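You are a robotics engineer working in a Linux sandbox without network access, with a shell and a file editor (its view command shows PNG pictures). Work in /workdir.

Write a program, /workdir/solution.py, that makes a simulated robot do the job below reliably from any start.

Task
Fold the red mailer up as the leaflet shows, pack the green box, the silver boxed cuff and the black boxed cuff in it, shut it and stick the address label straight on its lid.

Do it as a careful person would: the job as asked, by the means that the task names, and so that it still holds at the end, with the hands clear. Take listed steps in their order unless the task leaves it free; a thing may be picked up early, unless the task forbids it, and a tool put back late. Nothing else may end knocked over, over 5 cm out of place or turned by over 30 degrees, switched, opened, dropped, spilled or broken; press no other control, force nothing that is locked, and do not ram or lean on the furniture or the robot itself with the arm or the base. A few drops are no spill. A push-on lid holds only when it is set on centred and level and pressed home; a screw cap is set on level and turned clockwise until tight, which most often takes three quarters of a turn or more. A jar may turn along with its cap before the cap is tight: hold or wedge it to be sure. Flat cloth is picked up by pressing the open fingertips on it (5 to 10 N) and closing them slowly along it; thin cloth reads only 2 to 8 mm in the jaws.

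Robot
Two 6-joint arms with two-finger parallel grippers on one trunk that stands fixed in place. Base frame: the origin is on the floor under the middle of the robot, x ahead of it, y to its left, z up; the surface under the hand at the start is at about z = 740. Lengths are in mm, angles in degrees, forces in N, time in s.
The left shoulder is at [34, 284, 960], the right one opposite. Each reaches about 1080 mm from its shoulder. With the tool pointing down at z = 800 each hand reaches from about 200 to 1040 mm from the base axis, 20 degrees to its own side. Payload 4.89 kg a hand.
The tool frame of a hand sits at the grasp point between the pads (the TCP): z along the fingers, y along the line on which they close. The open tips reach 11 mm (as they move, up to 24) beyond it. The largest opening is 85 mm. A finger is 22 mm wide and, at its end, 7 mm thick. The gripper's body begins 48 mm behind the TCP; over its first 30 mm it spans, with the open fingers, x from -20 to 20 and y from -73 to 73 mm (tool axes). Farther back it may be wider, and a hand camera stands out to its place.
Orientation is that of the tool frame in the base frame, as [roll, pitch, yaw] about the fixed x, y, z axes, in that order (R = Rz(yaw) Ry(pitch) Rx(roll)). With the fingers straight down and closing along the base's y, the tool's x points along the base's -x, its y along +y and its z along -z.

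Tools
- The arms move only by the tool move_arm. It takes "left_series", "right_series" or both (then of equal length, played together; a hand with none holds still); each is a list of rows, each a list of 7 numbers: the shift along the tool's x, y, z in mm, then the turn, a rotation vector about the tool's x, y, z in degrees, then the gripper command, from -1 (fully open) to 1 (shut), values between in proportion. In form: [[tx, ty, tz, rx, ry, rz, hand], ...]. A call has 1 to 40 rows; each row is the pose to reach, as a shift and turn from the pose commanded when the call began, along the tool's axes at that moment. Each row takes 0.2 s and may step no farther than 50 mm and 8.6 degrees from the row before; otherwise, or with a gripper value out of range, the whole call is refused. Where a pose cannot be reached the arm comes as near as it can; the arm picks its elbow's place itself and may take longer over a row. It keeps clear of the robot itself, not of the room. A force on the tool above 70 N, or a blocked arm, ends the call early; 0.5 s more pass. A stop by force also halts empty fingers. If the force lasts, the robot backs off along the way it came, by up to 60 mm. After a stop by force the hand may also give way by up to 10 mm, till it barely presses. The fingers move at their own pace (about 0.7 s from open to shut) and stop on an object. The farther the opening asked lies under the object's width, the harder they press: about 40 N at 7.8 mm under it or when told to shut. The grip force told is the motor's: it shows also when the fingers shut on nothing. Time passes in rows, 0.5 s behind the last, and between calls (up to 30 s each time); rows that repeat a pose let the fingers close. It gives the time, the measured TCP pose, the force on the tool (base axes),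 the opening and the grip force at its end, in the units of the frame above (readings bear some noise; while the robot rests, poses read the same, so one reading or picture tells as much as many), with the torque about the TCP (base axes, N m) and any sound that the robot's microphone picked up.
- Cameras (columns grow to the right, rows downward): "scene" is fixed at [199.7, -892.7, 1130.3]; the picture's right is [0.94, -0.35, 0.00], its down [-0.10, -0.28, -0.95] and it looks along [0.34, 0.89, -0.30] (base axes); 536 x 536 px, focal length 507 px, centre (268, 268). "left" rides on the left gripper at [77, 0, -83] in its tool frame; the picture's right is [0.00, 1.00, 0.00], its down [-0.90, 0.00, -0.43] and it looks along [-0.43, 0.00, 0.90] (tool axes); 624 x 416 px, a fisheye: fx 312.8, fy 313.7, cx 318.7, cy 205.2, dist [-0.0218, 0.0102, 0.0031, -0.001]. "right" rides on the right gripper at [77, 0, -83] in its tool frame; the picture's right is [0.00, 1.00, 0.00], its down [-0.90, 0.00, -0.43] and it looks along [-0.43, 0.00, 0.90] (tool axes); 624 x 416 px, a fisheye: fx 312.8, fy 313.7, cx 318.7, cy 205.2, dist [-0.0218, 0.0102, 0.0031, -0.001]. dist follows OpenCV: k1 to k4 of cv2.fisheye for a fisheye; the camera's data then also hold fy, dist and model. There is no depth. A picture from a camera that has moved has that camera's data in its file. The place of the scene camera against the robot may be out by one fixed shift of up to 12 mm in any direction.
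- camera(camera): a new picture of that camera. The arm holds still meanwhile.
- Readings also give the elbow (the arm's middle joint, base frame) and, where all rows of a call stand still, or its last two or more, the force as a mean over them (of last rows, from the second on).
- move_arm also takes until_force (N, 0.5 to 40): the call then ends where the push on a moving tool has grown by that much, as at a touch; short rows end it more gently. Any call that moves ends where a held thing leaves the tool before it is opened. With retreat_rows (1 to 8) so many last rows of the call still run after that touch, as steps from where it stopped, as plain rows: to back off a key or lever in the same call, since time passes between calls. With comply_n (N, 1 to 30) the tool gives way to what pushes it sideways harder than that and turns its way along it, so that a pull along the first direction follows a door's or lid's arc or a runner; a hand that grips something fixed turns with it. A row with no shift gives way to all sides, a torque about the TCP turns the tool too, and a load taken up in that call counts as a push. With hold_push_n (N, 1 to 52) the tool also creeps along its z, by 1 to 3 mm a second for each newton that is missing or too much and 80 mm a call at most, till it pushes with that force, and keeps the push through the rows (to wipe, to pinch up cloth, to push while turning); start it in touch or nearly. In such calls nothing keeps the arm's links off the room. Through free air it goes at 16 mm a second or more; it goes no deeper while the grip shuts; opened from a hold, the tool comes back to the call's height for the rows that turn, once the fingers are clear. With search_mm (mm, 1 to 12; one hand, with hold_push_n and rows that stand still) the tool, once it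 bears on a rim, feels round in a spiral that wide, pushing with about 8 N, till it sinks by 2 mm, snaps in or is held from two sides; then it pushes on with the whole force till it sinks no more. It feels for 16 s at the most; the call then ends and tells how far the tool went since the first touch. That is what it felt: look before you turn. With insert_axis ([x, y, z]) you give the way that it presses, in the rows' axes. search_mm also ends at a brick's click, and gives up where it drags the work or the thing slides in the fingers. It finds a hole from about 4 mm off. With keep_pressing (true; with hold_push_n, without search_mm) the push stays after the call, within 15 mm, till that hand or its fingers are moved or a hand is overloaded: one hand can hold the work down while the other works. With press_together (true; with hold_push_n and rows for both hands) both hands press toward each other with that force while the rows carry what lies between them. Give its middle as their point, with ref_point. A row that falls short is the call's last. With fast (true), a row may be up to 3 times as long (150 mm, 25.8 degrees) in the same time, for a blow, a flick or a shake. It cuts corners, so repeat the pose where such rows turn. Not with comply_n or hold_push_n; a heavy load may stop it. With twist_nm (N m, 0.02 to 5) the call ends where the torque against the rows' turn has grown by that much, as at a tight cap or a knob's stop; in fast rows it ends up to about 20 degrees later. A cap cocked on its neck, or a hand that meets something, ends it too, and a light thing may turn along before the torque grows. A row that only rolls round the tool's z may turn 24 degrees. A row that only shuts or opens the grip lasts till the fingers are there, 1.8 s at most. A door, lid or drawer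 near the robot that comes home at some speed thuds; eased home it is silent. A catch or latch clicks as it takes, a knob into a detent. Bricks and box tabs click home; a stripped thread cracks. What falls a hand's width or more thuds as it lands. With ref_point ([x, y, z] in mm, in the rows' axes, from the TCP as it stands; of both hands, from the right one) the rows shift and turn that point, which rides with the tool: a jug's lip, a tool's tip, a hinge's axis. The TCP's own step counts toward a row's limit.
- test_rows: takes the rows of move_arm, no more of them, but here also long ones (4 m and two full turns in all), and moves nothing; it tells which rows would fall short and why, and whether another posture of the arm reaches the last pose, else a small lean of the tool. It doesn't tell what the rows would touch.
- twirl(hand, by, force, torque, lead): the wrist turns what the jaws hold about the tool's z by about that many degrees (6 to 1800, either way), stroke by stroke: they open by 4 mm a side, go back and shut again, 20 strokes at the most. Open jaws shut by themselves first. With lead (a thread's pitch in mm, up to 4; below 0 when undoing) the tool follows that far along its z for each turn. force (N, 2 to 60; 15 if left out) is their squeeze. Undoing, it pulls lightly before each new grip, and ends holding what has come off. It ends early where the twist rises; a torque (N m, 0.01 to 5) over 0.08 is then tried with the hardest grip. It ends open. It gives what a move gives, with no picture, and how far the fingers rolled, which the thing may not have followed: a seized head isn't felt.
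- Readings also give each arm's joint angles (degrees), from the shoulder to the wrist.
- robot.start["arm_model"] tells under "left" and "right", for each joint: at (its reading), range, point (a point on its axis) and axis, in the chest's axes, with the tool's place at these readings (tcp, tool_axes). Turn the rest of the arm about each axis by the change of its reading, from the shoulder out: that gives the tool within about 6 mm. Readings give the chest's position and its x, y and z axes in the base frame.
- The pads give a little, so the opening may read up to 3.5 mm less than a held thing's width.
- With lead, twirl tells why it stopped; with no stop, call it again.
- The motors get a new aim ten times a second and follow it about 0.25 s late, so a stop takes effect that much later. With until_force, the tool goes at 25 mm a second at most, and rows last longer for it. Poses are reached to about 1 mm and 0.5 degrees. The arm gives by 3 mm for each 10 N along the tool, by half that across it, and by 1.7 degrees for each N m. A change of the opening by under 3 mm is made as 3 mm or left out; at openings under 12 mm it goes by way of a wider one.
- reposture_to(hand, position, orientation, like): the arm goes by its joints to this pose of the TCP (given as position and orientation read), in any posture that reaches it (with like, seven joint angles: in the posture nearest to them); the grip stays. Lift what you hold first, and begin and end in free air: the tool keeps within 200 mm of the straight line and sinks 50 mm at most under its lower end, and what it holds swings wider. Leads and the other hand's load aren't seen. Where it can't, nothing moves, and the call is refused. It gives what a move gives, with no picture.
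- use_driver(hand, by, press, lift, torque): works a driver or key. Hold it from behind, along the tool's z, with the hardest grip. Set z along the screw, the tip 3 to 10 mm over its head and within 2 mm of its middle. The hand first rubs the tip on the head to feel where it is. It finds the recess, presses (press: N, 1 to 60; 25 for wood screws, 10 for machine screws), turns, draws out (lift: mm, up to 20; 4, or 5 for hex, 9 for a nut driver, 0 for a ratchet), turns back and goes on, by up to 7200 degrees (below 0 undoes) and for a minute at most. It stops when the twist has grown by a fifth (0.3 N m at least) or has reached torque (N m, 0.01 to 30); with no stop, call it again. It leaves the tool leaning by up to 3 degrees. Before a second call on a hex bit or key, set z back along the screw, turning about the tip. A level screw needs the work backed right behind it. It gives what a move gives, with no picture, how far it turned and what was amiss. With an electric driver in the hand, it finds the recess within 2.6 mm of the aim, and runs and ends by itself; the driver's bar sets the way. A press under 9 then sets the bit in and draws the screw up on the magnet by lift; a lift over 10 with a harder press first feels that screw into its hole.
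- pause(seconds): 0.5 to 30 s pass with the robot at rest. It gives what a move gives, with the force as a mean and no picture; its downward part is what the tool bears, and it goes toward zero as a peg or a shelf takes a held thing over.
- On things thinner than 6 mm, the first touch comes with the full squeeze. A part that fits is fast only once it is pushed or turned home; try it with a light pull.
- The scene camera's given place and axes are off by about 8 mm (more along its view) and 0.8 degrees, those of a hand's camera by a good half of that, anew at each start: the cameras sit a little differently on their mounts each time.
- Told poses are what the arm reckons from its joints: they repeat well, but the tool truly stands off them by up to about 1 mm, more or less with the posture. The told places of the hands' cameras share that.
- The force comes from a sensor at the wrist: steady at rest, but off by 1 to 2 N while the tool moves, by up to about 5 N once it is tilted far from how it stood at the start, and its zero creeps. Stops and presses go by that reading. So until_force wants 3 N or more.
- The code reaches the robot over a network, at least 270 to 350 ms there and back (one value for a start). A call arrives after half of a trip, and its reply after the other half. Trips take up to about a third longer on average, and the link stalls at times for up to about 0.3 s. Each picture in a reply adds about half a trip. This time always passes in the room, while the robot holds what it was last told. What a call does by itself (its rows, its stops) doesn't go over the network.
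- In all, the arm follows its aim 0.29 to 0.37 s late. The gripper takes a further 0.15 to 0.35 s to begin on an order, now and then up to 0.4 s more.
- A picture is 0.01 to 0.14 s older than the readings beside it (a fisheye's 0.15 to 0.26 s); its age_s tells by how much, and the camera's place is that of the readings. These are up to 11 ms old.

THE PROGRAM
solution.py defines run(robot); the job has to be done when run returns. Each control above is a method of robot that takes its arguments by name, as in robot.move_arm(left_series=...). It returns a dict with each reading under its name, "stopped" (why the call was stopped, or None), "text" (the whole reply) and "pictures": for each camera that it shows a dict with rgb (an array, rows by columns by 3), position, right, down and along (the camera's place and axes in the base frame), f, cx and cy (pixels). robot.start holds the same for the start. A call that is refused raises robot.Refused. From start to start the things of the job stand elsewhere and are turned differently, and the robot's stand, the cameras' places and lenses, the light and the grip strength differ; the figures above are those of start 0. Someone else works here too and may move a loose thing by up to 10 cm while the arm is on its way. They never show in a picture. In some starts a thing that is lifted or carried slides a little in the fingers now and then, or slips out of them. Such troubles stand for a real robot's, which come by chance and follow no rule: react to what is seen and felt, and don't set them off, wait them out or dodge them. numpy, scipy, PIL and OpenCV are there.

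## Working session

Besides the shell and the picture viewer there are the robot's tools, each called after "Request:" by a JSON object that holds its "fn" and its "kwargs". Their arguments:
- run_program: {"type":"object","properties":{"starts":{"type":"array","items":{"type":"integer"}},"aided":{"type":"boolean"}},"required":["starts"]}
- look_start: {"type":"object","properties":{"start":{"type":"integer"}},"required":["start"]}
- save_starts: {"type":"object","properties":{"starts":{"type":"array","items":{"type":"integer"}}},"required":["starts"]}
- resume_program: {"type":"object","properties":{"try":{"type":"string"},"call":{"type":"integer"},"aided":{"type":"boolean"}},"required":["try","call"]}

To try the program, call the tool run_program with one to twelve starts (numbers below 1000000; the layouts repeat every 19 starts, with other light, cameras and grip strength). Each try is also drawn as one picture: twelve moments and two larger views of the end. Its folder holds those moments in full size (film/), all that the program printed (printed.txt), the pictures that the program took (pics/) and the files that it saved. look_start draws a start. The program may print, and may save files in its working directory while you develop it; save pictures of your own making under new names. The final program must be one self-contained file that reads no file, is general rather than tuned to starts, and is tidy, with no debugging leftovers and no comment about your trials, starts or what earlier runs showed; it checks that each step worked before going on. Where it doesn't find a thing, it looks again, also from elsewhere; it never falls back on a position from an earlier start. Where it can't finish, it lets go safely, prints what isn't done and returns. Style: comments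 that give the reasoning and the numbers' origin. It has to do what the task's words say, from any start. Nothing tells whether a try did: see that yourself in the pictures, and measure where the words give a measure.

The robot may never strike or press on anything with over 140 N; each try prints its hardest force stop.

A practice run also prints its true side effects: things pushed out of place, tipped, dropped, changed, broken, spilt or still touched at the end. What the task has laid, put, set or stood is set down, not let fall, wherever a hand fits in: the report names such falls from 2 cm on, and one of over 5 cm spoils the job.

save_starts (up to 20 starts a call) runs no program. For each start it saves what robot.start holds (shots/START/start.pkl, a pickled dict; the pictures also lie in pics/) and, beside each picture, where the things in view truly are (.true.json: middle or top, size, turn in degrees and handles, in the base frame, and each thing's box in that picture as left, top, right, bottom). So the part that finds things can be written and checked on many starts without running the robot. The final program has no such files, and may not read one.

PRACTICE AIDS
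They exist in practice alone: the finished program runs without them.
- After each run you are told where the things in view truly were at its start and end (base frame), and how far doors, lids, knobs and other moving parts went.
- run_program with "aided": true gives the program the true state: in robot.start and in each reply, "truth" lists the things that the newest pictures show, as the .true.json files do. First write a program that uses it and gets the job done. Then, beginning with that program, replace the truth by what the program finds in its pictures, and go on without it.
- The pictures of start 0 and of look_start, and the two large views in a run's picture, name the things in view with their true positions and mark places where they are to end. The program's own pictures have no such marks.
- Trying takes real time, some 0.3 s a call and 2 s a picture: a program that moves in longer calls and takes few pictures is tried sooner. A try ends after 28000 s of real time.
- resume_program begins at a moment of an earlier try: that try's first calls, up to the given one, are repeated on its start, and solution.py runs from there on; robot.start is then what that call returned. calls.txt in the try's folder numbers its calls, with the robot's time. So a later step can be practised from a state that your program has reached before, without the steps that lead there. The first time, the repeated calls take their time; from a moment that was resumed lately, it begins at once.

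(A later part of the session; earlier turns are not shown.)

View /workdir/tmp/scenes0.png

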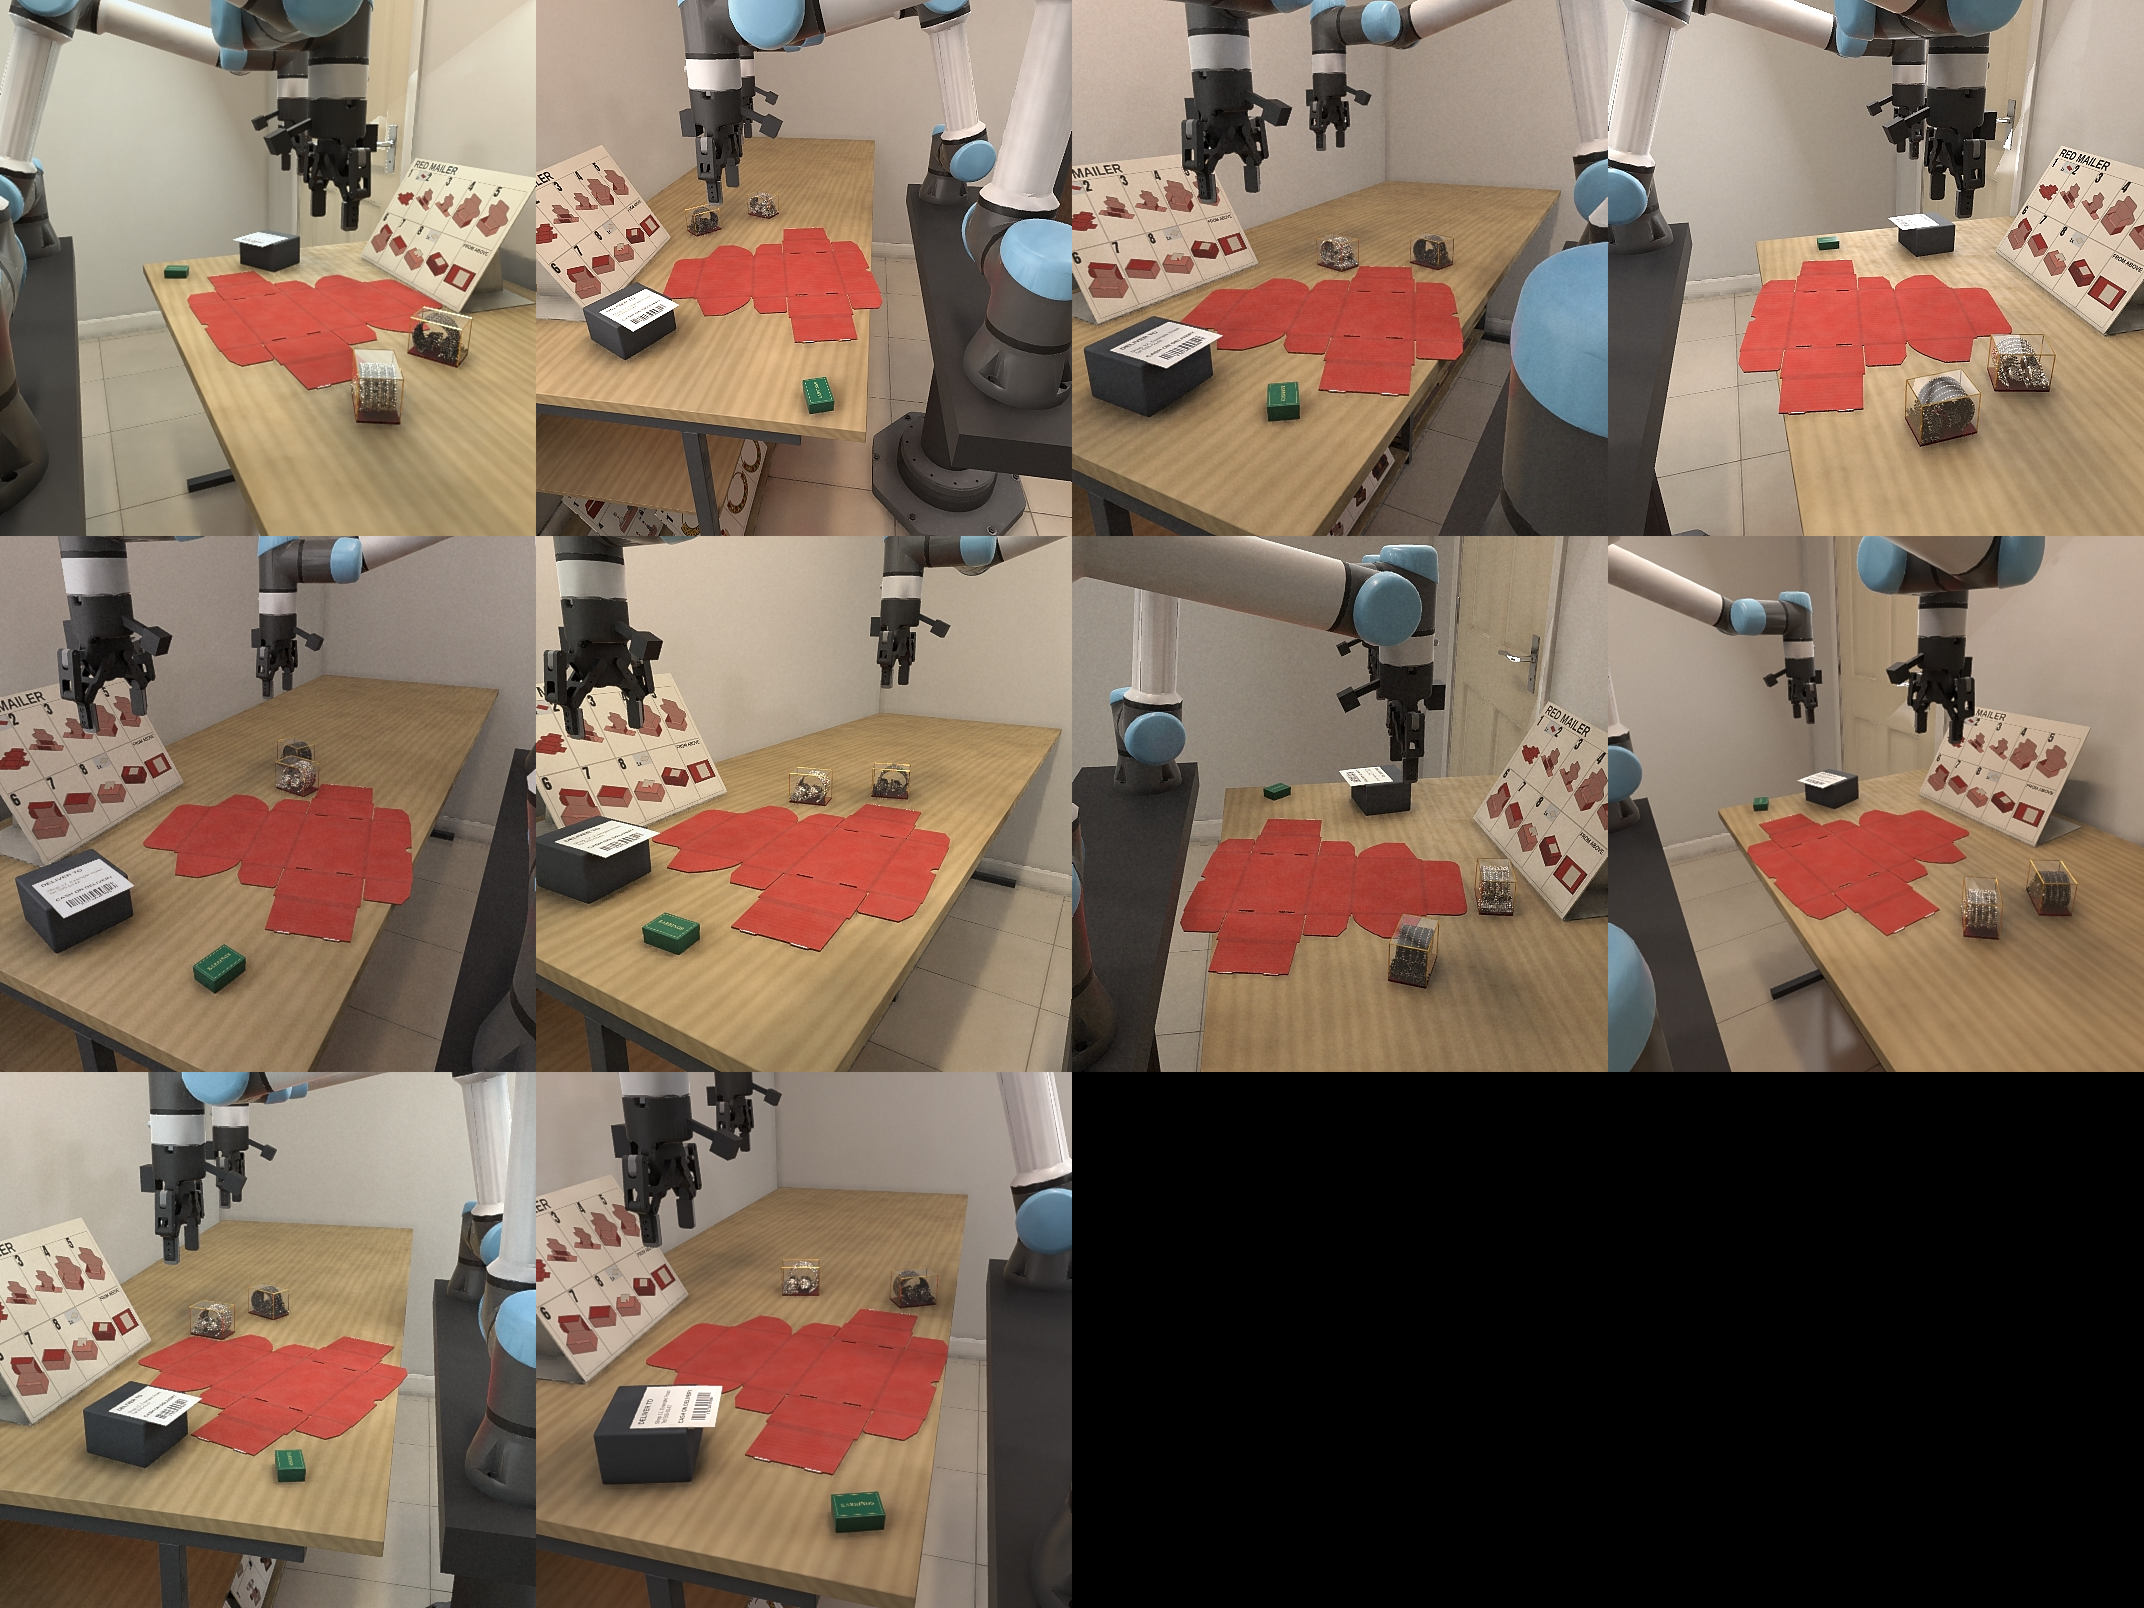

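View /workdir/tmp/scenes1.png

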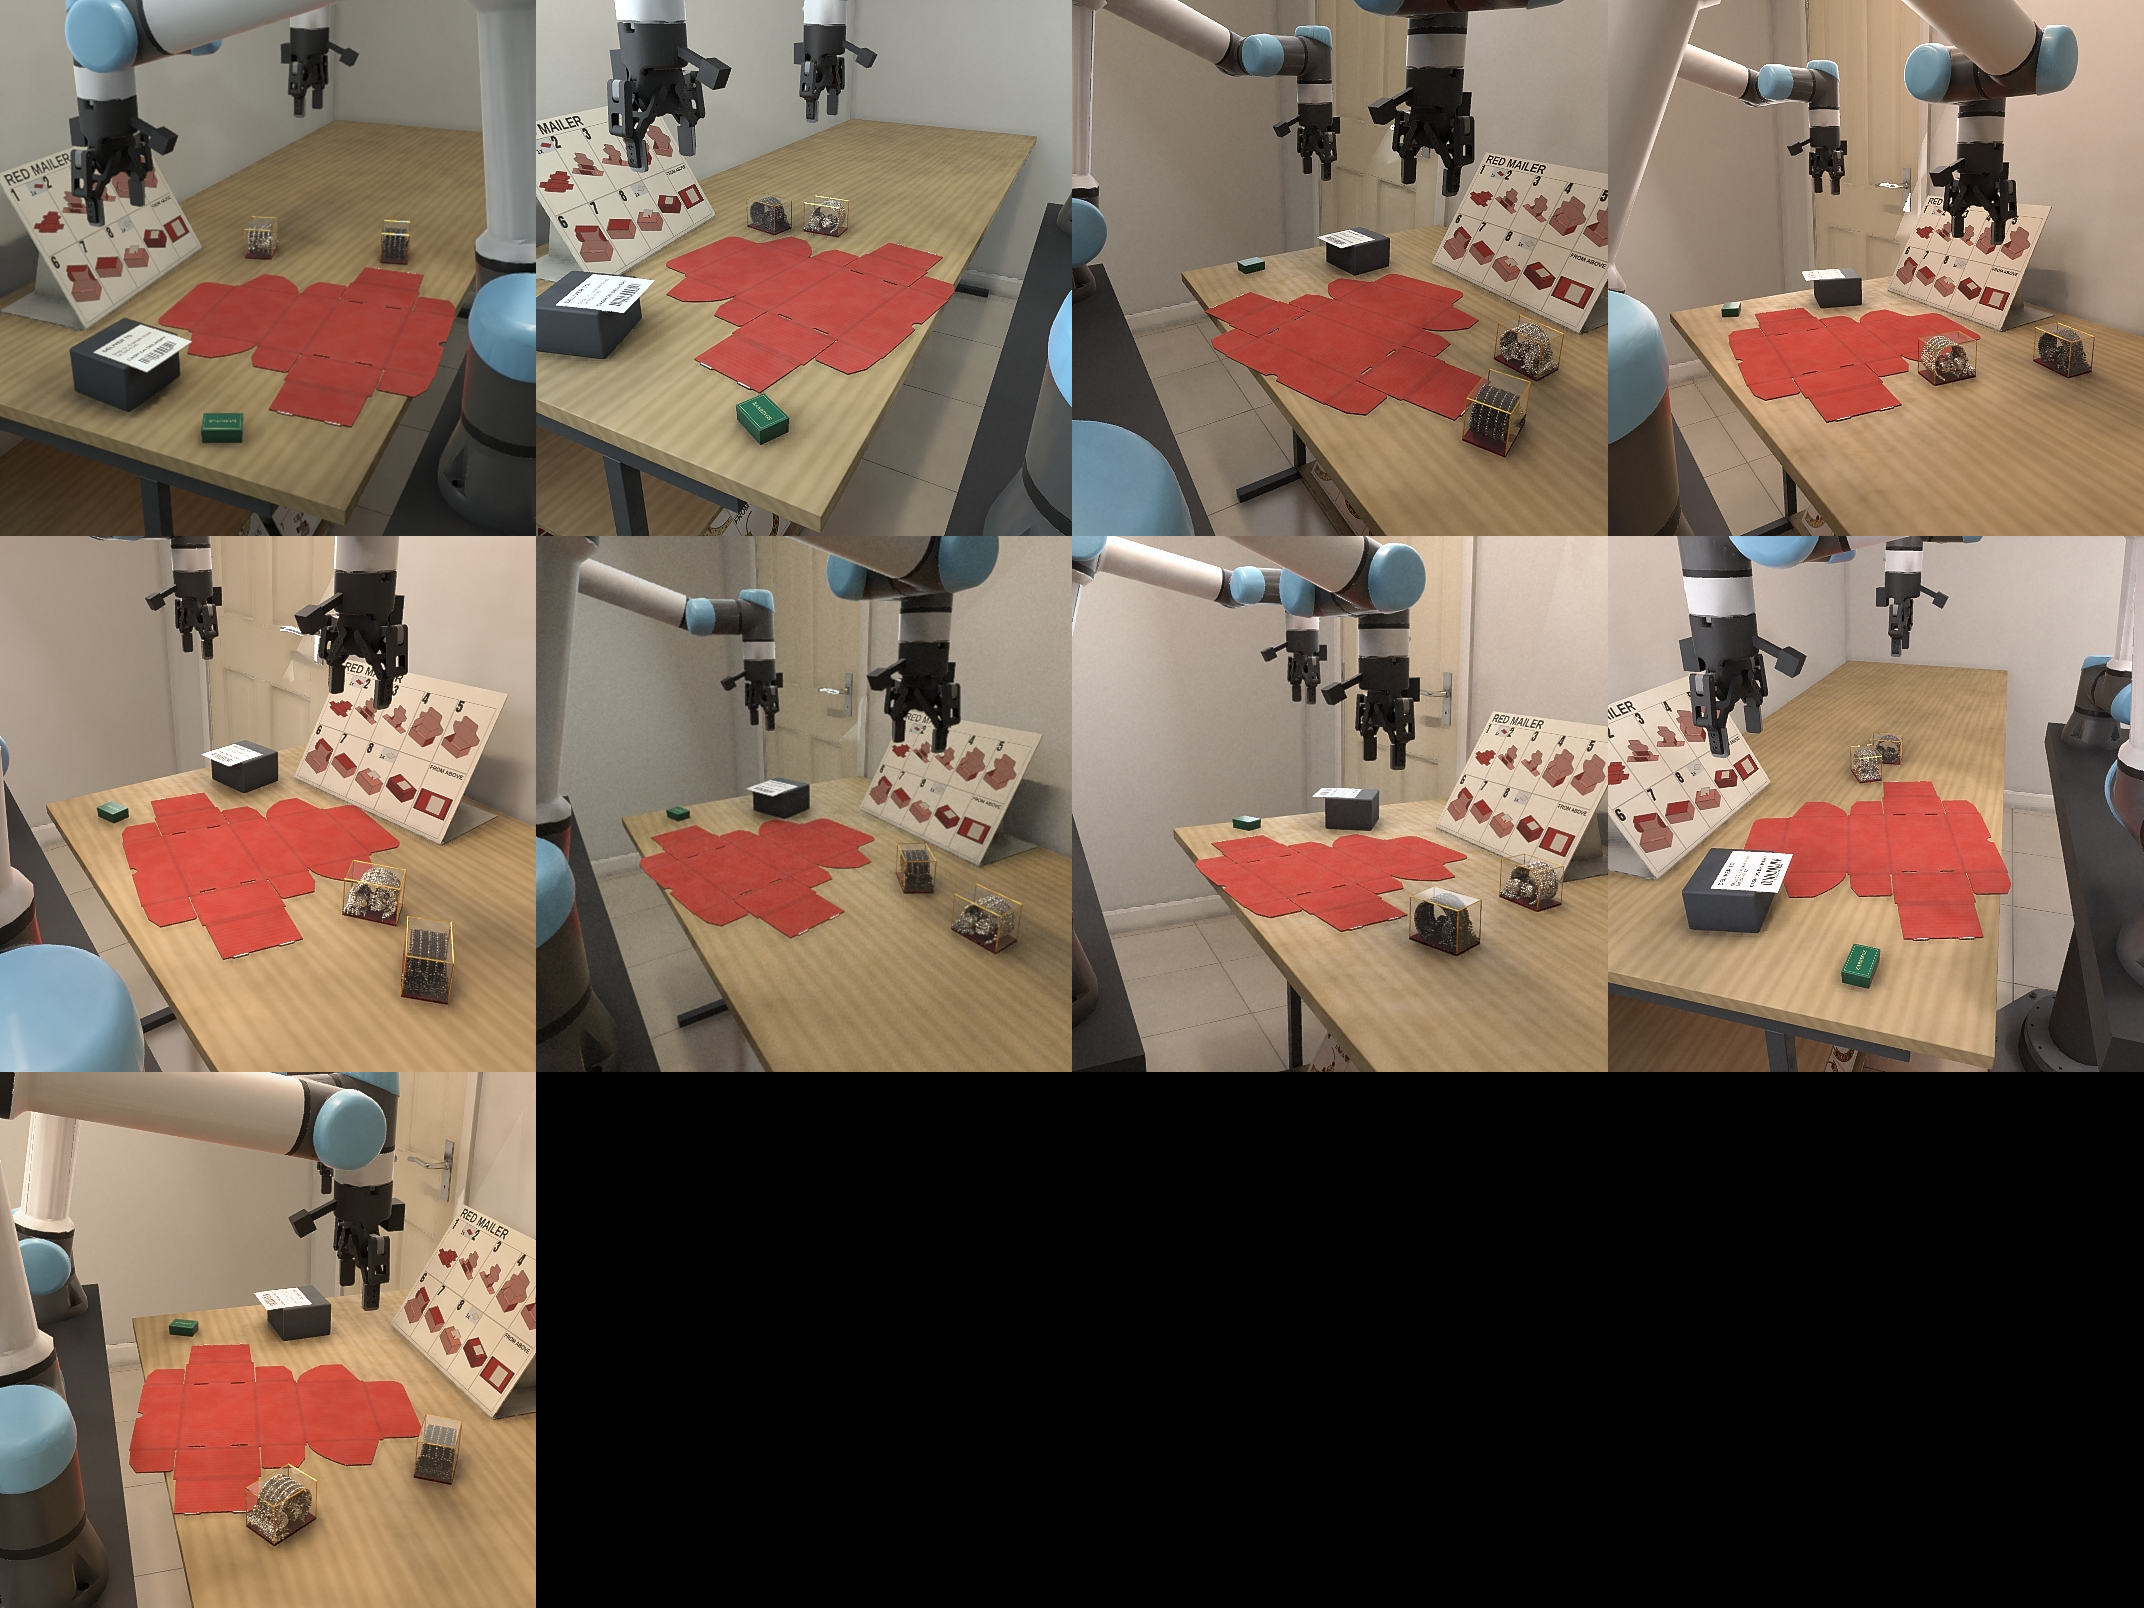

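```bash
cd /workdir; mkdir -p dev; cat > dev/base0.py <<'E'
import numpy as np, cv2, pickle, json
from scipy.spatial.transform import Rotation as Rot

def rpy(o): return Rot.from_euler('xyz', o, degrees=True).as_matrix()
def rot(axis, deg):
    a=np.array(axis,float); return Rot.from_rotvec(a/np.linalg.norm(a)*np.radians(deg)).as_matrix()
DOWN=np.diag([-1.,1.,-1.])
def frame(z,y):
    z=np.array(z,float); z/=np.linalg.norm(z); y=np.array(y,float); y=y-z*(y@z); y/=np.linalg.norm(y)
    return np.column_stack([np.cross(y,z),y,z])
class Arms:
    def __init__(s,robot):
        s.r=robot; s.last=robot.start; s.cmd={}; s.grip={}
        for h in ('left','right'):
            s.cmd[h]=s.pose(h); s.grip[h]=1-2*min(85,s.last[h+'_finger_gap'])/85
    def pose(s,h): return np.array(s.last[h+'_position'],float), rpy(s.last[h+'_orientation'])
    def go(s,h,p=None,R=None,g=None,step=40,**kw):
        p0,R0=s.cmd[h]; p=p0 if p is None else np.array(p,float); R=R0 if R is None else R
        g=s.grip[h] if g is None else g
        rv=Rot.from_matrix(R0.T@R).as_rotvec(degrees=True)
        n=int(max(1,np.ceil(np.linalg.norm(p-p0)/step),np.ceil(np.linalg.norm(rv)/8)))
        rows=[[*(R0.T@(p-p0)*k/n),*(rv*k/n),g] for k in range(1,n+1)]
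        s.last=s.r.move_arm(**{h+'_series':[[float(v) for v in r] for r in rows]},**kw)
        s.grip[h]=g
        s.cmd[h]=(p,R) if not s.last['stopped'] else s.pose(h)
        return s.last
E
cat dev/base0.py > solution.py; cat >> solution.py <<'E'
def run(robot):
    A=Arms(robot)
    print([k for k in dir(robot) if not k.startswith('_')])
    r=A.go('right',[600,-60,1000],DOWN@rot([0,1,0],-45))
    print(r['text']); print(r.keys(), r['pictures'].keys())
    print(r.get('truth'))
    r=robot.camera(camera='right'); print(r['text'])
    r=A.go('left',[500,300,1050],DOWN)
    r=A.go('right',[760,-60,930],DOWN@rot([0,1,0],-25))
    r=robot.camera(camera='right')
    r=A.go('right',[790,20,930],DOWN@rot([0,1,0],-25))
    r=robot.camera(camera='right')
    r=A.go('right',[790,-140,930],DOWN@rot([0,1,0],-25))
    r=robot.camera(camera='right')
    for p in ([620,-30,1000],[480,-30,880],[480,-170,880],[720,-30,880]):
        r=A.go('right',p,DOWN@rot([0,1,0],25.5))
        r=robot.camera(camera='right')
        print(r['text'])
        print(r.get('truth'))
E
```

```text
(no output)
```

Request:
{"fn": "run_program", "kwargs": {"starts": [0], "aided": true}}

```text
start 0: the program ran to its end; ended at 23 s after 17 calls; force stops 0; side effects: none; picture: runs/002_start0/film.png
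truly, at the start (base frame, mm): red mailer middle [531.0, -30.0, 741.0], turned -89.0 degrees; green box middle [397.0, 284.0, 751.0], turned -23.0 degrees; red mailer inside top [535.0, -30.0, 743.0], turned -89.0 degrees; boxed cuff middle [547.0, -377.0, 774.0], turned 65.0 degrees; boxed cuff middle [730.0, -280.0, 774.0], turned -57.0 degrees; address label middle [614.0, 282.0, 815.0], turned -61.0 degrees; red mailer right inner wall middle [537.0, -268.0, 741.0], turned to 0.0 degrees (shut 90.0, open 0.0); label feeder middle [643.0, 298.0, 777.0], turned -61.0 degrees; red mailer right wall top middle [536.0, -226.0, 741.0], turned to 0.0 degrees (shut 90.0, open 0.0); red mailer left back ear middle [632.0, 113.0, 741.0], turned to 0.0 degrees (shut 90.0, open 0.0); red mailer right outer wall middle [535.0, -183.0, 741.0], turned to -0.0 degrees (shut 90.0, open 0.0); red mailer left lid wing middle [738.0, 107.0, 741.0], turned to 0.0 degrees (shut 90.0, open 0.0); red mailer left wall top middle [526.0, 166.0, 741.0], turned to 0.0 degrees (shut 90.0, open 0.0); red mailer left inner wall middle [525.0, 208.0, 741.0], turned to 0.0 degrees (shut 90.0, open 0.0); red mailer right front ear middle [430.0, -173.0, 741.0], turned to -0.0 degrees (shut 90.0, open 0.0); red mailer left outer wall middle [527.0, 123.0, 741.0], turned to -0.0 degrees (shut 90.0, open 0.0)
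truly, at the end (base frame, mm): red mailer middle [531.0, -30.0, 741.0], turned -89.0 degrees; green box middle [397.0, 284.0, 751.0], turned -23.0 degrees; red mailer inside top [535.0, -30.0, 743.0], turned -89.0 degrees; boxed cuff middle [547.0, -377.0, 774.0], turned 65.0 degrees; boxed cuff middle [730.0, -280.0, 774.0], turned -57.0 degrees; address label middle [614.0, 282.0, 815.0], turned -61.0 degrees; red mailer lid middle [741.0, -24.0, 741.0], turned to -0.0 degrees (shut 90.0, open 0.0); red mailer back wall middle [637.0, -27.0, 741.0], turned to -0.0 degrees (shut 90.0, open 0.0); red mailer tuck flap middle [842.0, -22.0, 741.0], turned to -0.0 degrees (shut 90.0, open 0.0); red mailer right lid wing middle [745.0, -156.0, 741.0], turned to 0.0 degrees (shut 90.0, open 0.0); red mailer left lid wing middle [738.0, 107.0, 741.0], turned to 0.0 degrees (shut 90.0, open 0.0); red mailer right back ear middle [639.0, -167.0, 741.0], turned to 0.0 degrees (shut 90.0, open 0.0); red mailer left back ear middle [632.0, 113.0, 741.0], turned to 0.0 degrees (shut 90.0, open 0.0); mailer leaflet middle [982.0, 47.0, 873.0], turned -93.0 degrees; red mailer right outer wall middle [535.0, -183.0, 741.0], turned to -0.0 degrees (shut 90.0, open 0.0); red mailer left outer wall middle [527.0, 123.0, 741.0], turned to -0.0 degrees (shut 90.0, open 0.0)
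truly, parts that move: red mailer right inner wall turns from 90 (shut) to 0 (open) degrees: 0 at the start, 0 to 0 on the way, 0 at the end; red mailer right wall top turns from 90 (shut) to 0 (open) degrees: 0 at the start, 0 to 0 on the way, 0 at the end; red mailer left back ear turns from 90 (shut) to 0 (open) degrees: 0 at the start, 0 to 0 on the way, 0 at the end; red mailer right outer wall turns from 90 (shut) to 0 (open) degrees: -0 at the start, -0 to -0 on the way, -0 at the end; red mailer left lid wing turns from 90 (shut) to 0 (open) degrees: 0 at the start, 0 to 0 on the way, 0 at the end; red mailer left wall top turns from 90 (shut) to 0 (open) degrees: 0 at the start, 0 to 0 on the way, 0 at the end; red mailer left inner wall turns from 90 (shut) to 0 (open) degrees: 0 at the start, 0 to 0 on the way, 0 at the end; red mailer right front ear turns from 90 (shut) to 0 (open) degrees: -0 at the start, -0 to -0 on the way, -0 at the end
ide', 'top': [535.0, -30.0, 743.0], 'size': [182.0, 106.0], 'yaw': -89.0}, {'name': 'boxed cuff', 'centre': [547.0, -377.0, 774.0], 'size': [84.0, 58.0, 68.0], 'yaw': 65.0, 'tilt': 0, 'foot_top_z': [740.0, 807.0]}, {'name': 'boxed cuff', 'centre': [730.0, -280.0, 774.0], 'size': [84.0, 58.0, 68.0], 'yaw': -57.0, 'tilt': 0, 'foot_top_z': [740.0, 807.0]}, {'name': 'address label', 'centre': [614.0, 282.0, 815.0], 'size': [100.0, 100.0, 0.0], 'yaw': -61.0, 'tilt': 0, 'foot_top_z': [814.0, 816.0]}, {'name': 'red mailer lid', 'centre': [741.0, -24.0, 741.0], 'moves': 'turns', 'axis': [0.03, -1.0, 0.0], 'pivot': [676.0, -26.0, 741.0], 'now': -0.0, 'shut_open': [90.0, 0.0]}, {'name': 'red mailer back wall', 'centre': [637.0, -27.0, 741.0], 'moves': 'turns', 'axis': [0.03, -1.0, 0.0], 'pivot': [597.0, -28.0, 741.0], 'now': -0.0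, 'shut_open': [90.0, 0.0]}, {'name': 'red mailer tuck flap', 'centre': [842.0, -22.0, 741.0], 'handles': [[870.0, -21.0, 741.0]], 'moves': 'turns', 'axis': [0.03, -1.0, 0.0], 'pivot': [806.0, -23.0, 741.0], 'now': -0.0, 'shut_open': [90.0, 0.0]}, {'name': 'red mailer right lid wing', 'centre': [745.0, -156.0, 741.0], 'handles': [[759.0, -188.0, 741.0]], 'moves': 'turns', 'axis': [-1.0, -0.03, 0.0], 'pivot': [742.0, -126.0, 741.0], 'now': 0.0, 'shut_open': [90.0, 0.0]}, {'name': 'red mailer left lid wing', 'centre': [738.0, 107.0, 741.0], 'handles': [[750.0, 140.0, 741.0]], 'moves': 'turns', 'axis': [1.0, 0.03, 0.0], 'pivot': [737.0, 78.0, 741.0], 'now': 0.0, 'shut_open': [90.0, 0.0]}, {'name': 'red mailer right back ear', 'centre': [639.0, -167.0, 741.0], 'handles': [[636.0, -192.0, 741.0]], 'moves': 'turns', 'axis': [-1.0, -0.03, 0.0], 'pivot': [641.0, -137.0, 741.0], 'now': 0.0, 'shut_open': [90.0, 0.0]}, {'name': 'red mailer left back ear', 'centre': [632.0, 113.0, 741.0], 'handles': [[627.0, 137.0, 741.0]], 'moves': 'turns', 'axis': [1.0, 0.03, 0.0], 'pivot': [635.0, 83.0, 741.0], 'now': 0.0, 'shut_open': [90.0, 0.0]}, {'name': 'mailer leaflet', 'centre': [982.0, 47.0, 873.0], 'size': [420.0, 193.0, 265.0], 'yaw': -93.0, 'tilt': 0, 'foot_top_z': [740.0, 1005.0]}, {'name': 'red mailer right outer wall', 'centre': [535.0, -183.0, 741.0], 'moves': 'turns', 'axis': [-1.0, -0.03, 0.0], 'pivot': [534.0, -143.0, 741.0], 'now': -0.0, 'shut_open': [90.0, 0.0]}, {'name': 'red mailer left outer wall', 'centre': [527.0, 123.0, 741.0], 'moves': 'turns', 'axis': [1.0, 0.03, 0.0], 'pivot': [528.0, 83.0, 741.0], 'now': -0.0, 'shut_open': [90.0, 0.0]}]
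```

```bash
cd /workdir; ls runs/002_start0 runs/002_start0/pics runs/002_start0/film; cat runs/002_start0/calls.txt; cut -c1-300 runs/002_start0/printed.txt | head -50
```

```text
runs/002_start0:
calls.txt
film
film.png
pics
printed.txt
solution.py

runs/002_start0/film:
00_0s.png
01_0s.png
02_7s.png
03_7s.png
04_7s.png
05_14s.png
06_14s.png
07_22s.png
08_22s.png
09_22s.png
10_23s.png
11_23s.png

runs/002_start0/pics:
000_left.json
000_left.png
000_right.json
000_right.png
000_scene.json
000_scene.png
002_right.json
002_right.png
006_right.json
006_right.png
008_right.json
008_right.png
010_right.json
010_right.png
013_right.json
013_right.png
015_right.json
015_right.png
017_right.json
017_right.png
020_right.json
020_right.png
1 2.2 s move_arm
2 2.5 s camera
3 5.0 s move_arm
4 7.0 s move_arm
5 7.3 s camera
6 9.0 s move_arm
7 9.4 s camera
8 11.4 s move_arm
9 11.8 s camera
10 14.2 s move_arm
11 14.6 s camera
12 16.6 s move_arm
13 17.0 s camera
14 18.9 s move_arm
15 19.2 s camera
16 21.7 s move_arm
17 22.2 s camera
['Refused', 'start']
time_s: 2.2
left_position: [655.0, 170.3, 1004.3]
left_orientation: [180.0, 0.0, -179.9]
left_force: [0.4, 0.2, 0.0]
left_ft_torque: [-0.03, 0.05, 0.0]
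left_finger_gap: 85.1
left_finger_force: 0.1
left_joint angles: [10.8, 21.4, 0.0, 84.8, 106.2, 90.0, 10.8]
left_elbow: [211.0, 383.8, 1356.2]
right_position: [599.1, -60.4, 1000.3]
right_orientation: [-179.9, 45.0, 180.0]
right_force: [2.0, -0.9, -1.0]
right_ft_torque: [0.08, 0.1, 0.12]
right_finger_gap: 85.1
right_finger_force: 0.1
right_joint angles: [29.3, 17.5, 0.0, 113.9, 172.5, 110.3, 21.7]
right_elbow: [168.1, -351.0, 1365.0]
right joints allow a turn about the tool's z of: [150.0, -190.0]
chest position: [-0.1, -0.2, 960.1]
chest axes: [[1.0, 0.0001, 0.0], [-0.0001, 1.0, -0.0001], [0.0, 0.0001, 1.0]]
dict_keys(['stopped', 'text', 'time_s', 'left_position', 'left_orientation', 'left_force', 'left_ft_torque', 'left_finger_gap', 'left_finger_force', 'left_joint angles', 'left_elbow', 'right_position', 'right_orientation', 'right_force', 'right_ft_torque', 'right_finger_gap', 'right_finger_force', '
[{'name': 'red mailer', 'centre': [531.0, -30.0, 741.0], 'size': [226.0, 133.0, 3.0], 'yaw': -89.0, 'tilt': 0, 'foot_top_z': [740.0, 743.0]}, {'name': 'green box', 'centre': [397.0, 284.0, 751.0], 'size': [55.0, 40.0, 22.0], 'yaw': -23.0, 'tilt': 0, 'foot_top_z': [740.0, 762.0]}, {'name': 'red maile
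taken
taken
[{'name': 'red mailer', 'centre': [531.0, -30.0, 741.0], 'size': [226.0, 133.0, 3.0], 'yaw': -89.0, 'tilt': 0, 'foot_top_z': [740.0, 743.0]}, {'name': 'green box', 'centre': [397.0, 284.0, 751.0], 'size': [55.0, 40.0, 22.0], 'yaw': -23.0, 'tilt': 0, 'foot_top_z': [740.0, 762.0]}, {'name': 'red maile
taken
[{'name': 'red mailer', 'centre': [531.0, -30.0, 741.0], 'size': [226.0, 133.0, 3.0], 'yaw': -89.0, 'tilt': 0, 'foot_top_z': [740.0, 743.0]}, {'name': 'green box', 'centre': [397.0, 284.0, 751.0], 'size': [55.0, 40.0, 22.0], 'yaw': -23.0, 'tilt': 0, 'foot_top_z': [740.0, 762.0]}, {'name': 'red maile
taken
[{'name': 'red mailer', 'centre': [531.0, -30.0, 741.0], 'size': [226.0, 133.0, 3.0], 'yaw': -89.0, 'tilt': 0, 'foot_top_z': [740.0, 743.0]}, {'name': 'green box', 'centre': [397.0, 284.0, 751.0], 'size': [55.0, 40.0, 22.0], 'yaw': -23.0, 'tilt': 0, 'foot_top_z': [740.0, 762.0]}, {'name': 'red maile
taken
[{'name': 'red mailer', 'centre': [531.0, -30.0, 741.0], 'size': [226.0, 133.0, 3.0], 'yaw': -89.0, 'tilt': 0, 'foot_top_z': [740.0, 743.0]}, {'name': 'green box', 'centre': [397.0, 284.0, 751.0], 'size': [55.0, 40.0, 22.0], 'yaw': -23.0, 'tilt': 0, 'foot_top_z': [740.0, 762.0]}, {'name': 'red maile
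```

```bash
cd /workdir; cat > dev/tile.py <<'E'
import sys,cv2,numpy as np
# usage: tile.py out ncols scale files...
out,nc,sc=sys.argv[1],int(sys.argv[2]),float(sys.argv[3])
ims=[]
for f in sys.argv[4:]:
    im=cv2.imread(f); im=cv2.resize(im,None,fx=sc,fy=sc,interpolation=cv2.INTER_CUBIC if sc>1 else cv2.INTER_AREA)
    cv2.putText(im,f.split('/')[-1],(4,14),0,0.45,(0,255,255),1); ims.append(im)
H=max(i.shape[0] for i in ims); W=max(i.shape[1] for i in ims)
nr=(len(ims)+nc-1)//nc; T=np.zeros((nr*H,nc*W,3),np.uint8)
for k,im in enumerate(ims): T[k//nc*H:k//nc*H+im.shape[0],k%nc*W:k%nc*W+im.shape[1]]=im
cv2.imwrite(out,T)
E
P=runs/002_start0/pics; python3 dev/tile.py tmp/a.png 2 1.0 $P/002_right.png $P/006_right.png $P/008_right.png $P/010_right.png $P/013_right.png $P/015_right.png $P/017_right.png $P/020_right.png
```

```text
(no output)
```

View /workdir/tmp/a.png

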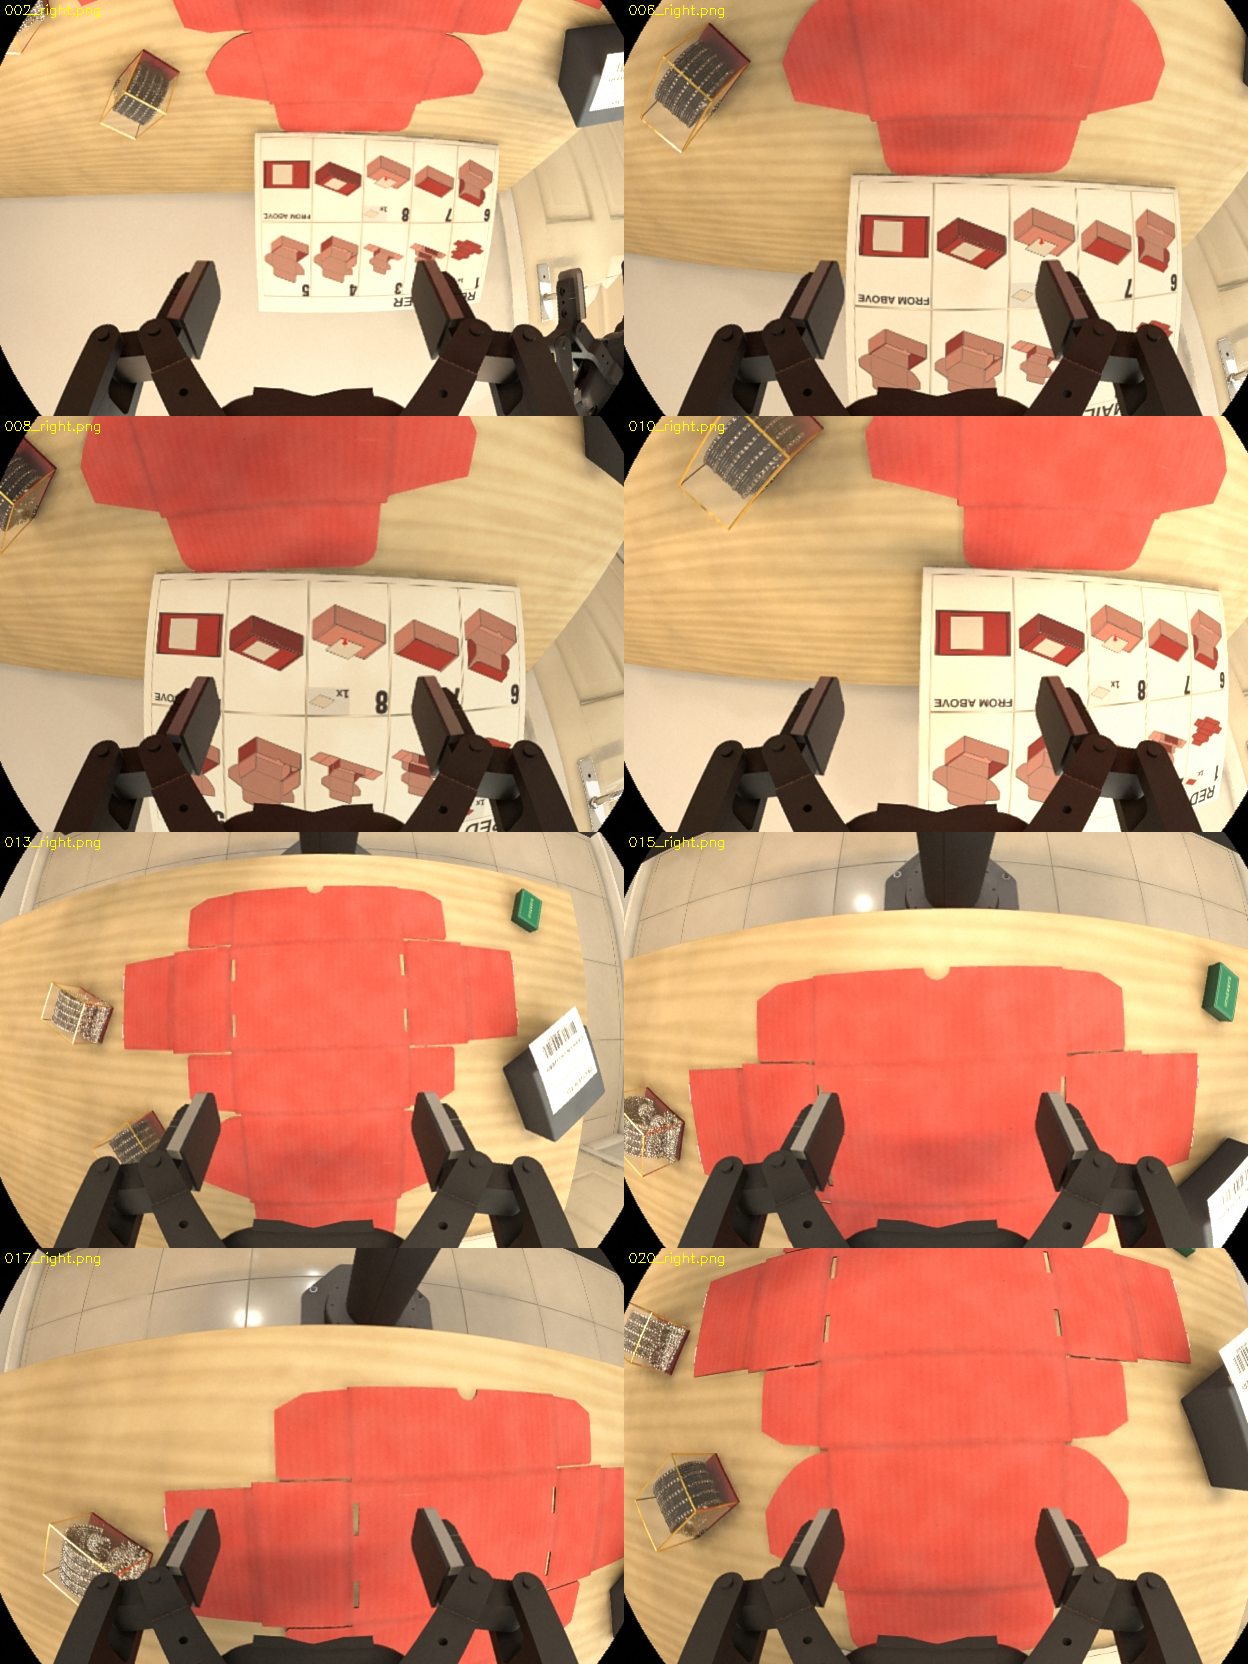

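```bash
cd /workdir; cat > dev/cam.py <<'E'
import numpy as np, cv2, json
def load(f):
    c=json.load(open(f[:-4]+'.json')); c={k:(np.array(v,float) if isinstance(v,list) else v) for k,v in c.items()}
    c['rgb']=cv2.imread(f)[:,:,::-1].copy(); return c
def project(c,P):
    d=np.asarray(P,float)-c['position']; x=d@c['right']; y=d@c['down']; z=d@c['along']
    if c.get('model')=='fisheye':
        r=np.hypot(x,y)+1e-9; t=np.arctan2(r,z); k=c['dist']; t2=t*t
        td=t*(1+t2*(k[0]+t2*(k[1]+t2*(k[2]+t2*k[3]))))
        return np.stack([c['cx']+c['f']*td*x/r,c['cy']+c['fy']*td*y/r],-1)
    return np.stack([c['cx']+c['f']*x/z,c['cy']+c['f']*y/z],-1)
def ray(c,uv):
    uv=np.asarray(uv,float); x=(uv[...,0]-c['cx'])/c['f']; y=(uv[...,1]-c['cy'])/c.get('fy',c['f'])
    if c.get('model')=='fisheye':
        td=np.hypot(x,y)+1e-9; t=td.copy(); k=c['dist']
        for _ in range(8):
            t2=t*t; t=td/(1+t2*(k[0]+t2*(k[1]+t2*(k[2]+t2*k[3]))))
        x,y,z=x/td*np.sin(t),y/td*np.sin(t),np.cos(t)
    else: z=np.ones_like(x)
    return x[...,None]*c['right']+y[...,None]*c['down']+z[...,None]*c['along']
def onz(c,uv,z):
    d=ray(c,uv); return c['position']+d*((z-c['position'][2])/d[...,2])[...,None]
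def rectify(c,o,ex,ey,xr,yr,res):
    xs=np.arange(xr[0],xr[1],res); ys=np.arange(yr[0],yr[1],res)
    P=np.array(o,float)+xs[None,:,None]*np.array(ex,float)+ys[:,None,None]*np.array(ey,float)
    uv=project(c,P).astype(np.float32)
    return cv2.remap(c['rgb'],uv[...,0],uv[...,1],cv2.INTER_CUBIC)
E
cat dev/base0.py > solution.py; cat >> solution.py <<'E'
def run(robot):
    A=Arms(robot)
    r=A.go('left',[500,350,1050],DOWN)
    r=A.go('right',[600,-60,1000],DOWN@rot([0,1,0],-45))
    for p in ([840,-70,1090],[840,50,1090],[850,150,1090]):
        r=A.go('right',p,DOWN@rot([0,1,0],-42),g=-1)
        r=robot.camera(camera='right')
    for p in ([830,150,1010],[830,50,1010],[830,-70,1010]):
        r=A.go('right',p,DOWN@rot([0,1,0],-25),g=-1)
        r=robot.camera(camera='right')
    for p in ([730,-30,1050],[800,-30,1050]):
        r=A.go('right',p,DOWN@rot([0,1,0],15))
        r=robot.camera(camera='right')
    r=A.go('right',[450,-300,1000],DOWN)
    r=A.go('left',[600,280,900],DOWN)
    r=robot.camera(camera='left')
    r=A.go('left',[560,100,880],DOWN@rot([0,0,1],-70)@rot([0,1,0],-50))
    r=robot.camera(camera='left')
E
```

```text
(no output)
```

Request:
{"fn": "run_program", "kwargs": {"starts": [0]}}

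```text
start 0: the program ran to its end; ended at 34 s after 23 calls; force stops 0; side effects: none; picture: runs/003_start0/film.png
truly, at the start (base frame, mm): red mailer middle [531.0, -30.0, 741.0], turned -89.0 degrees; green box middle [397.0, 284.0, 751.0], turned -23.0 degrees; red mailer inside top [535.0, -30.0, 743.0], turned -89.0 degrees; boxed cuff middle [547.0, -377.0, 774.0], turned 65.0 degrees; boxed cuff middle [730.0, -280.0, 774.0], turned -57.0 degrees; address label middle [614.0, 282.0, 815.0], turned -61.0 degrees; red mailer right inner wall middle [537.0, -268.0, 741.0], turned to 0.0 degrees (shut 90.0, open 0.0); label feeder middle [643.0, 298.0, 777.0], turned -61.0 degrees; red mailer right wall top middle [536.0, -226.0, 741.0], turned to 0.0 degrees (shut 90.0, open 0.0); red mailer left back ear middle [632.0, 113.0, 741.0], turned to 0.0 degrees (shut 90.0, open 0.0); red mailer right outer wall middle [535.0, -183.0, 741.0], turned to -0.0 degrees (shut 90.0, open 0.0); red mailer left lid wing middle [738.0, 107.0, 741.0], turned to 0.0 degrees (shut 90.0, open 0.0); red mailer left wall top middle [526.0, 166.0, 741.0], turned to 0.0 degrees (shut 90.0, open 0.0); red mailer left inner wall middle [525.0, 208.0, 741.0], turned to 0.0 degrees (shut 90.0, open 0.0); red mailer right front ear middle [430.0, -173.0, 741.0], turned to -0.0 degrees (shut 90.0, open 0.0); red mailer left outer wall middle [527.0, 123.0, 741.0], turned to -0.0 degrees (shut 90.0, open 0.0)
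truly, at the end (base frame, mm): red mailer middle [531.0, -30.0, 741.0], turned -89.0 degrees; green box middle [397.0, 284.0, 751.0], turned -23.0 degrees; red mailer inside top [535.0, -30.0, 743.0], turned -89.0 degrees; boxed cuff middle [547.0, -377.0, 774.0], turned 65.0 degrees; boxed cuff middle [730.0, -280.0, 774.0], turned -57.0 degrees; address label middle [614.0, 282.0, 815.0], turned -61.0 degrees; red mailer left outer wall middle [527.0, 123.0, 741.0], turned to -0.0 degrees (shut 90.0, open 0.0); red mailer left back ear middle [632.0, 113.0, 741.0], turned to 0.0 degrees (shut 90.0, open 0.0); red mailer left wall top middle [526.0, 166.0, 741.0], turned to 0.0 degrees (shut 90.0, open 0.0); red mailer left inner wall middle [525.0, 208.0, 741.0], turned to 0.0 degrees (shut 90.0, open 0.0); red mailer left front ear middle [423.0, 108.0, 741.0], turned to -0.0 degrees (shut 90.0, open 0.0); red mailer back wall middle [637.0, -27.0, 741.0], turned to -0.0 degrees (shut 90.0, open 0.0); red mailer left lid wing middle [738.0, 107.0, 741.0], turned to 0.0 degrees (shut 90.0, open 0.0); red mailer front wall middle [425.0, -33.0, 741.0], turned to 0.0 degrees (shut 90.0, open 0.0); label feeder middle [643.0, 298.0, 777.0], turned -61.0 degrees; red mailer lid middle [741.0, -24.0, 741.0], turned to -0.0 degrees (shut 90.0, open 0.0)
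truly, parts that move: red mailer right inner wall turns from 90 (shut) to 0 (open) degrees: 0 at the start, 0 to 0 on the way, 0 at the end; red mailer right wall top turns from 90 (shut) to 0 (open) degrees: 0 at the start, 0 to 0 on the way, 0 at the end; red mailer left back ear turns from 90 (shut) to 0 (open) degrees: 0 at the start, 0 to 0 on the way, 0 at the end; red mailer right outer wall turns from 90 (shut) to 0 (open) degrees: -0 at the start, -0 to -0 on the way, -0 at the end; red mailer left lid wing turns from 90 (shut) to 0 (open) degrees: 0 at the start, 0 to 0 on the way, 0 at the end; red mailer left wall top turns from 90 (shut) to 0 (open) degrees: 0 at the start, 0 to 0 on the way, 0 at the end; red mailer left inner wall turns from 90 (shut) to 0 (open) degrees: 0 at the start, 0 to 0 on the way, 0 at the end; red mailer right front ear turns from 90 (shut) to 0 (open) degrees: -0 at the start, -0 to -0 on the way, -0 at the end
```

```bash
cd /workdir; ls runs/003_start0/pics/*.png; python3 - <<'E'
import sys; sys.path.insert(0,'dev')
from cam import *
import glob
fs=sorted(glob.glob('runs/003_start0/pics/*_right.png'))[1:7]
out=[]
for f in fs:
    im=cv2.imread(f)[::-1,::-1]
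    out.append(cv2.resize(im[100:,120:500],None,fx=1.6,fy=1.6,interpolation=cv2.INTER_CUBIC))
cv2.imwrite('tmp/a.png',np.vstack([np.hstack(out[:3]),np.hstack(out[3:])]))
E
```

```text
runs/003_start0/pics/000_left.png
runs/003_start0/pics/000_right.png
runs/003_start0/pics/000_scene.png
runs/003_start0/pics/005_right.png
runs/003_start0/pics/007_right.png
runs/003_start0/pics/010_right.png
runs/003_start0/pics/012_right.png
runs/003_start0/pics/014_right.png
runs/003_start0/pics/017_right.png
runs/003_start0/pics/019_right.png
runs/003_start0/pics/021_right.png
runs/003_start0/pics/025_left.png
runs/003_start0/pics/028_left.png
```

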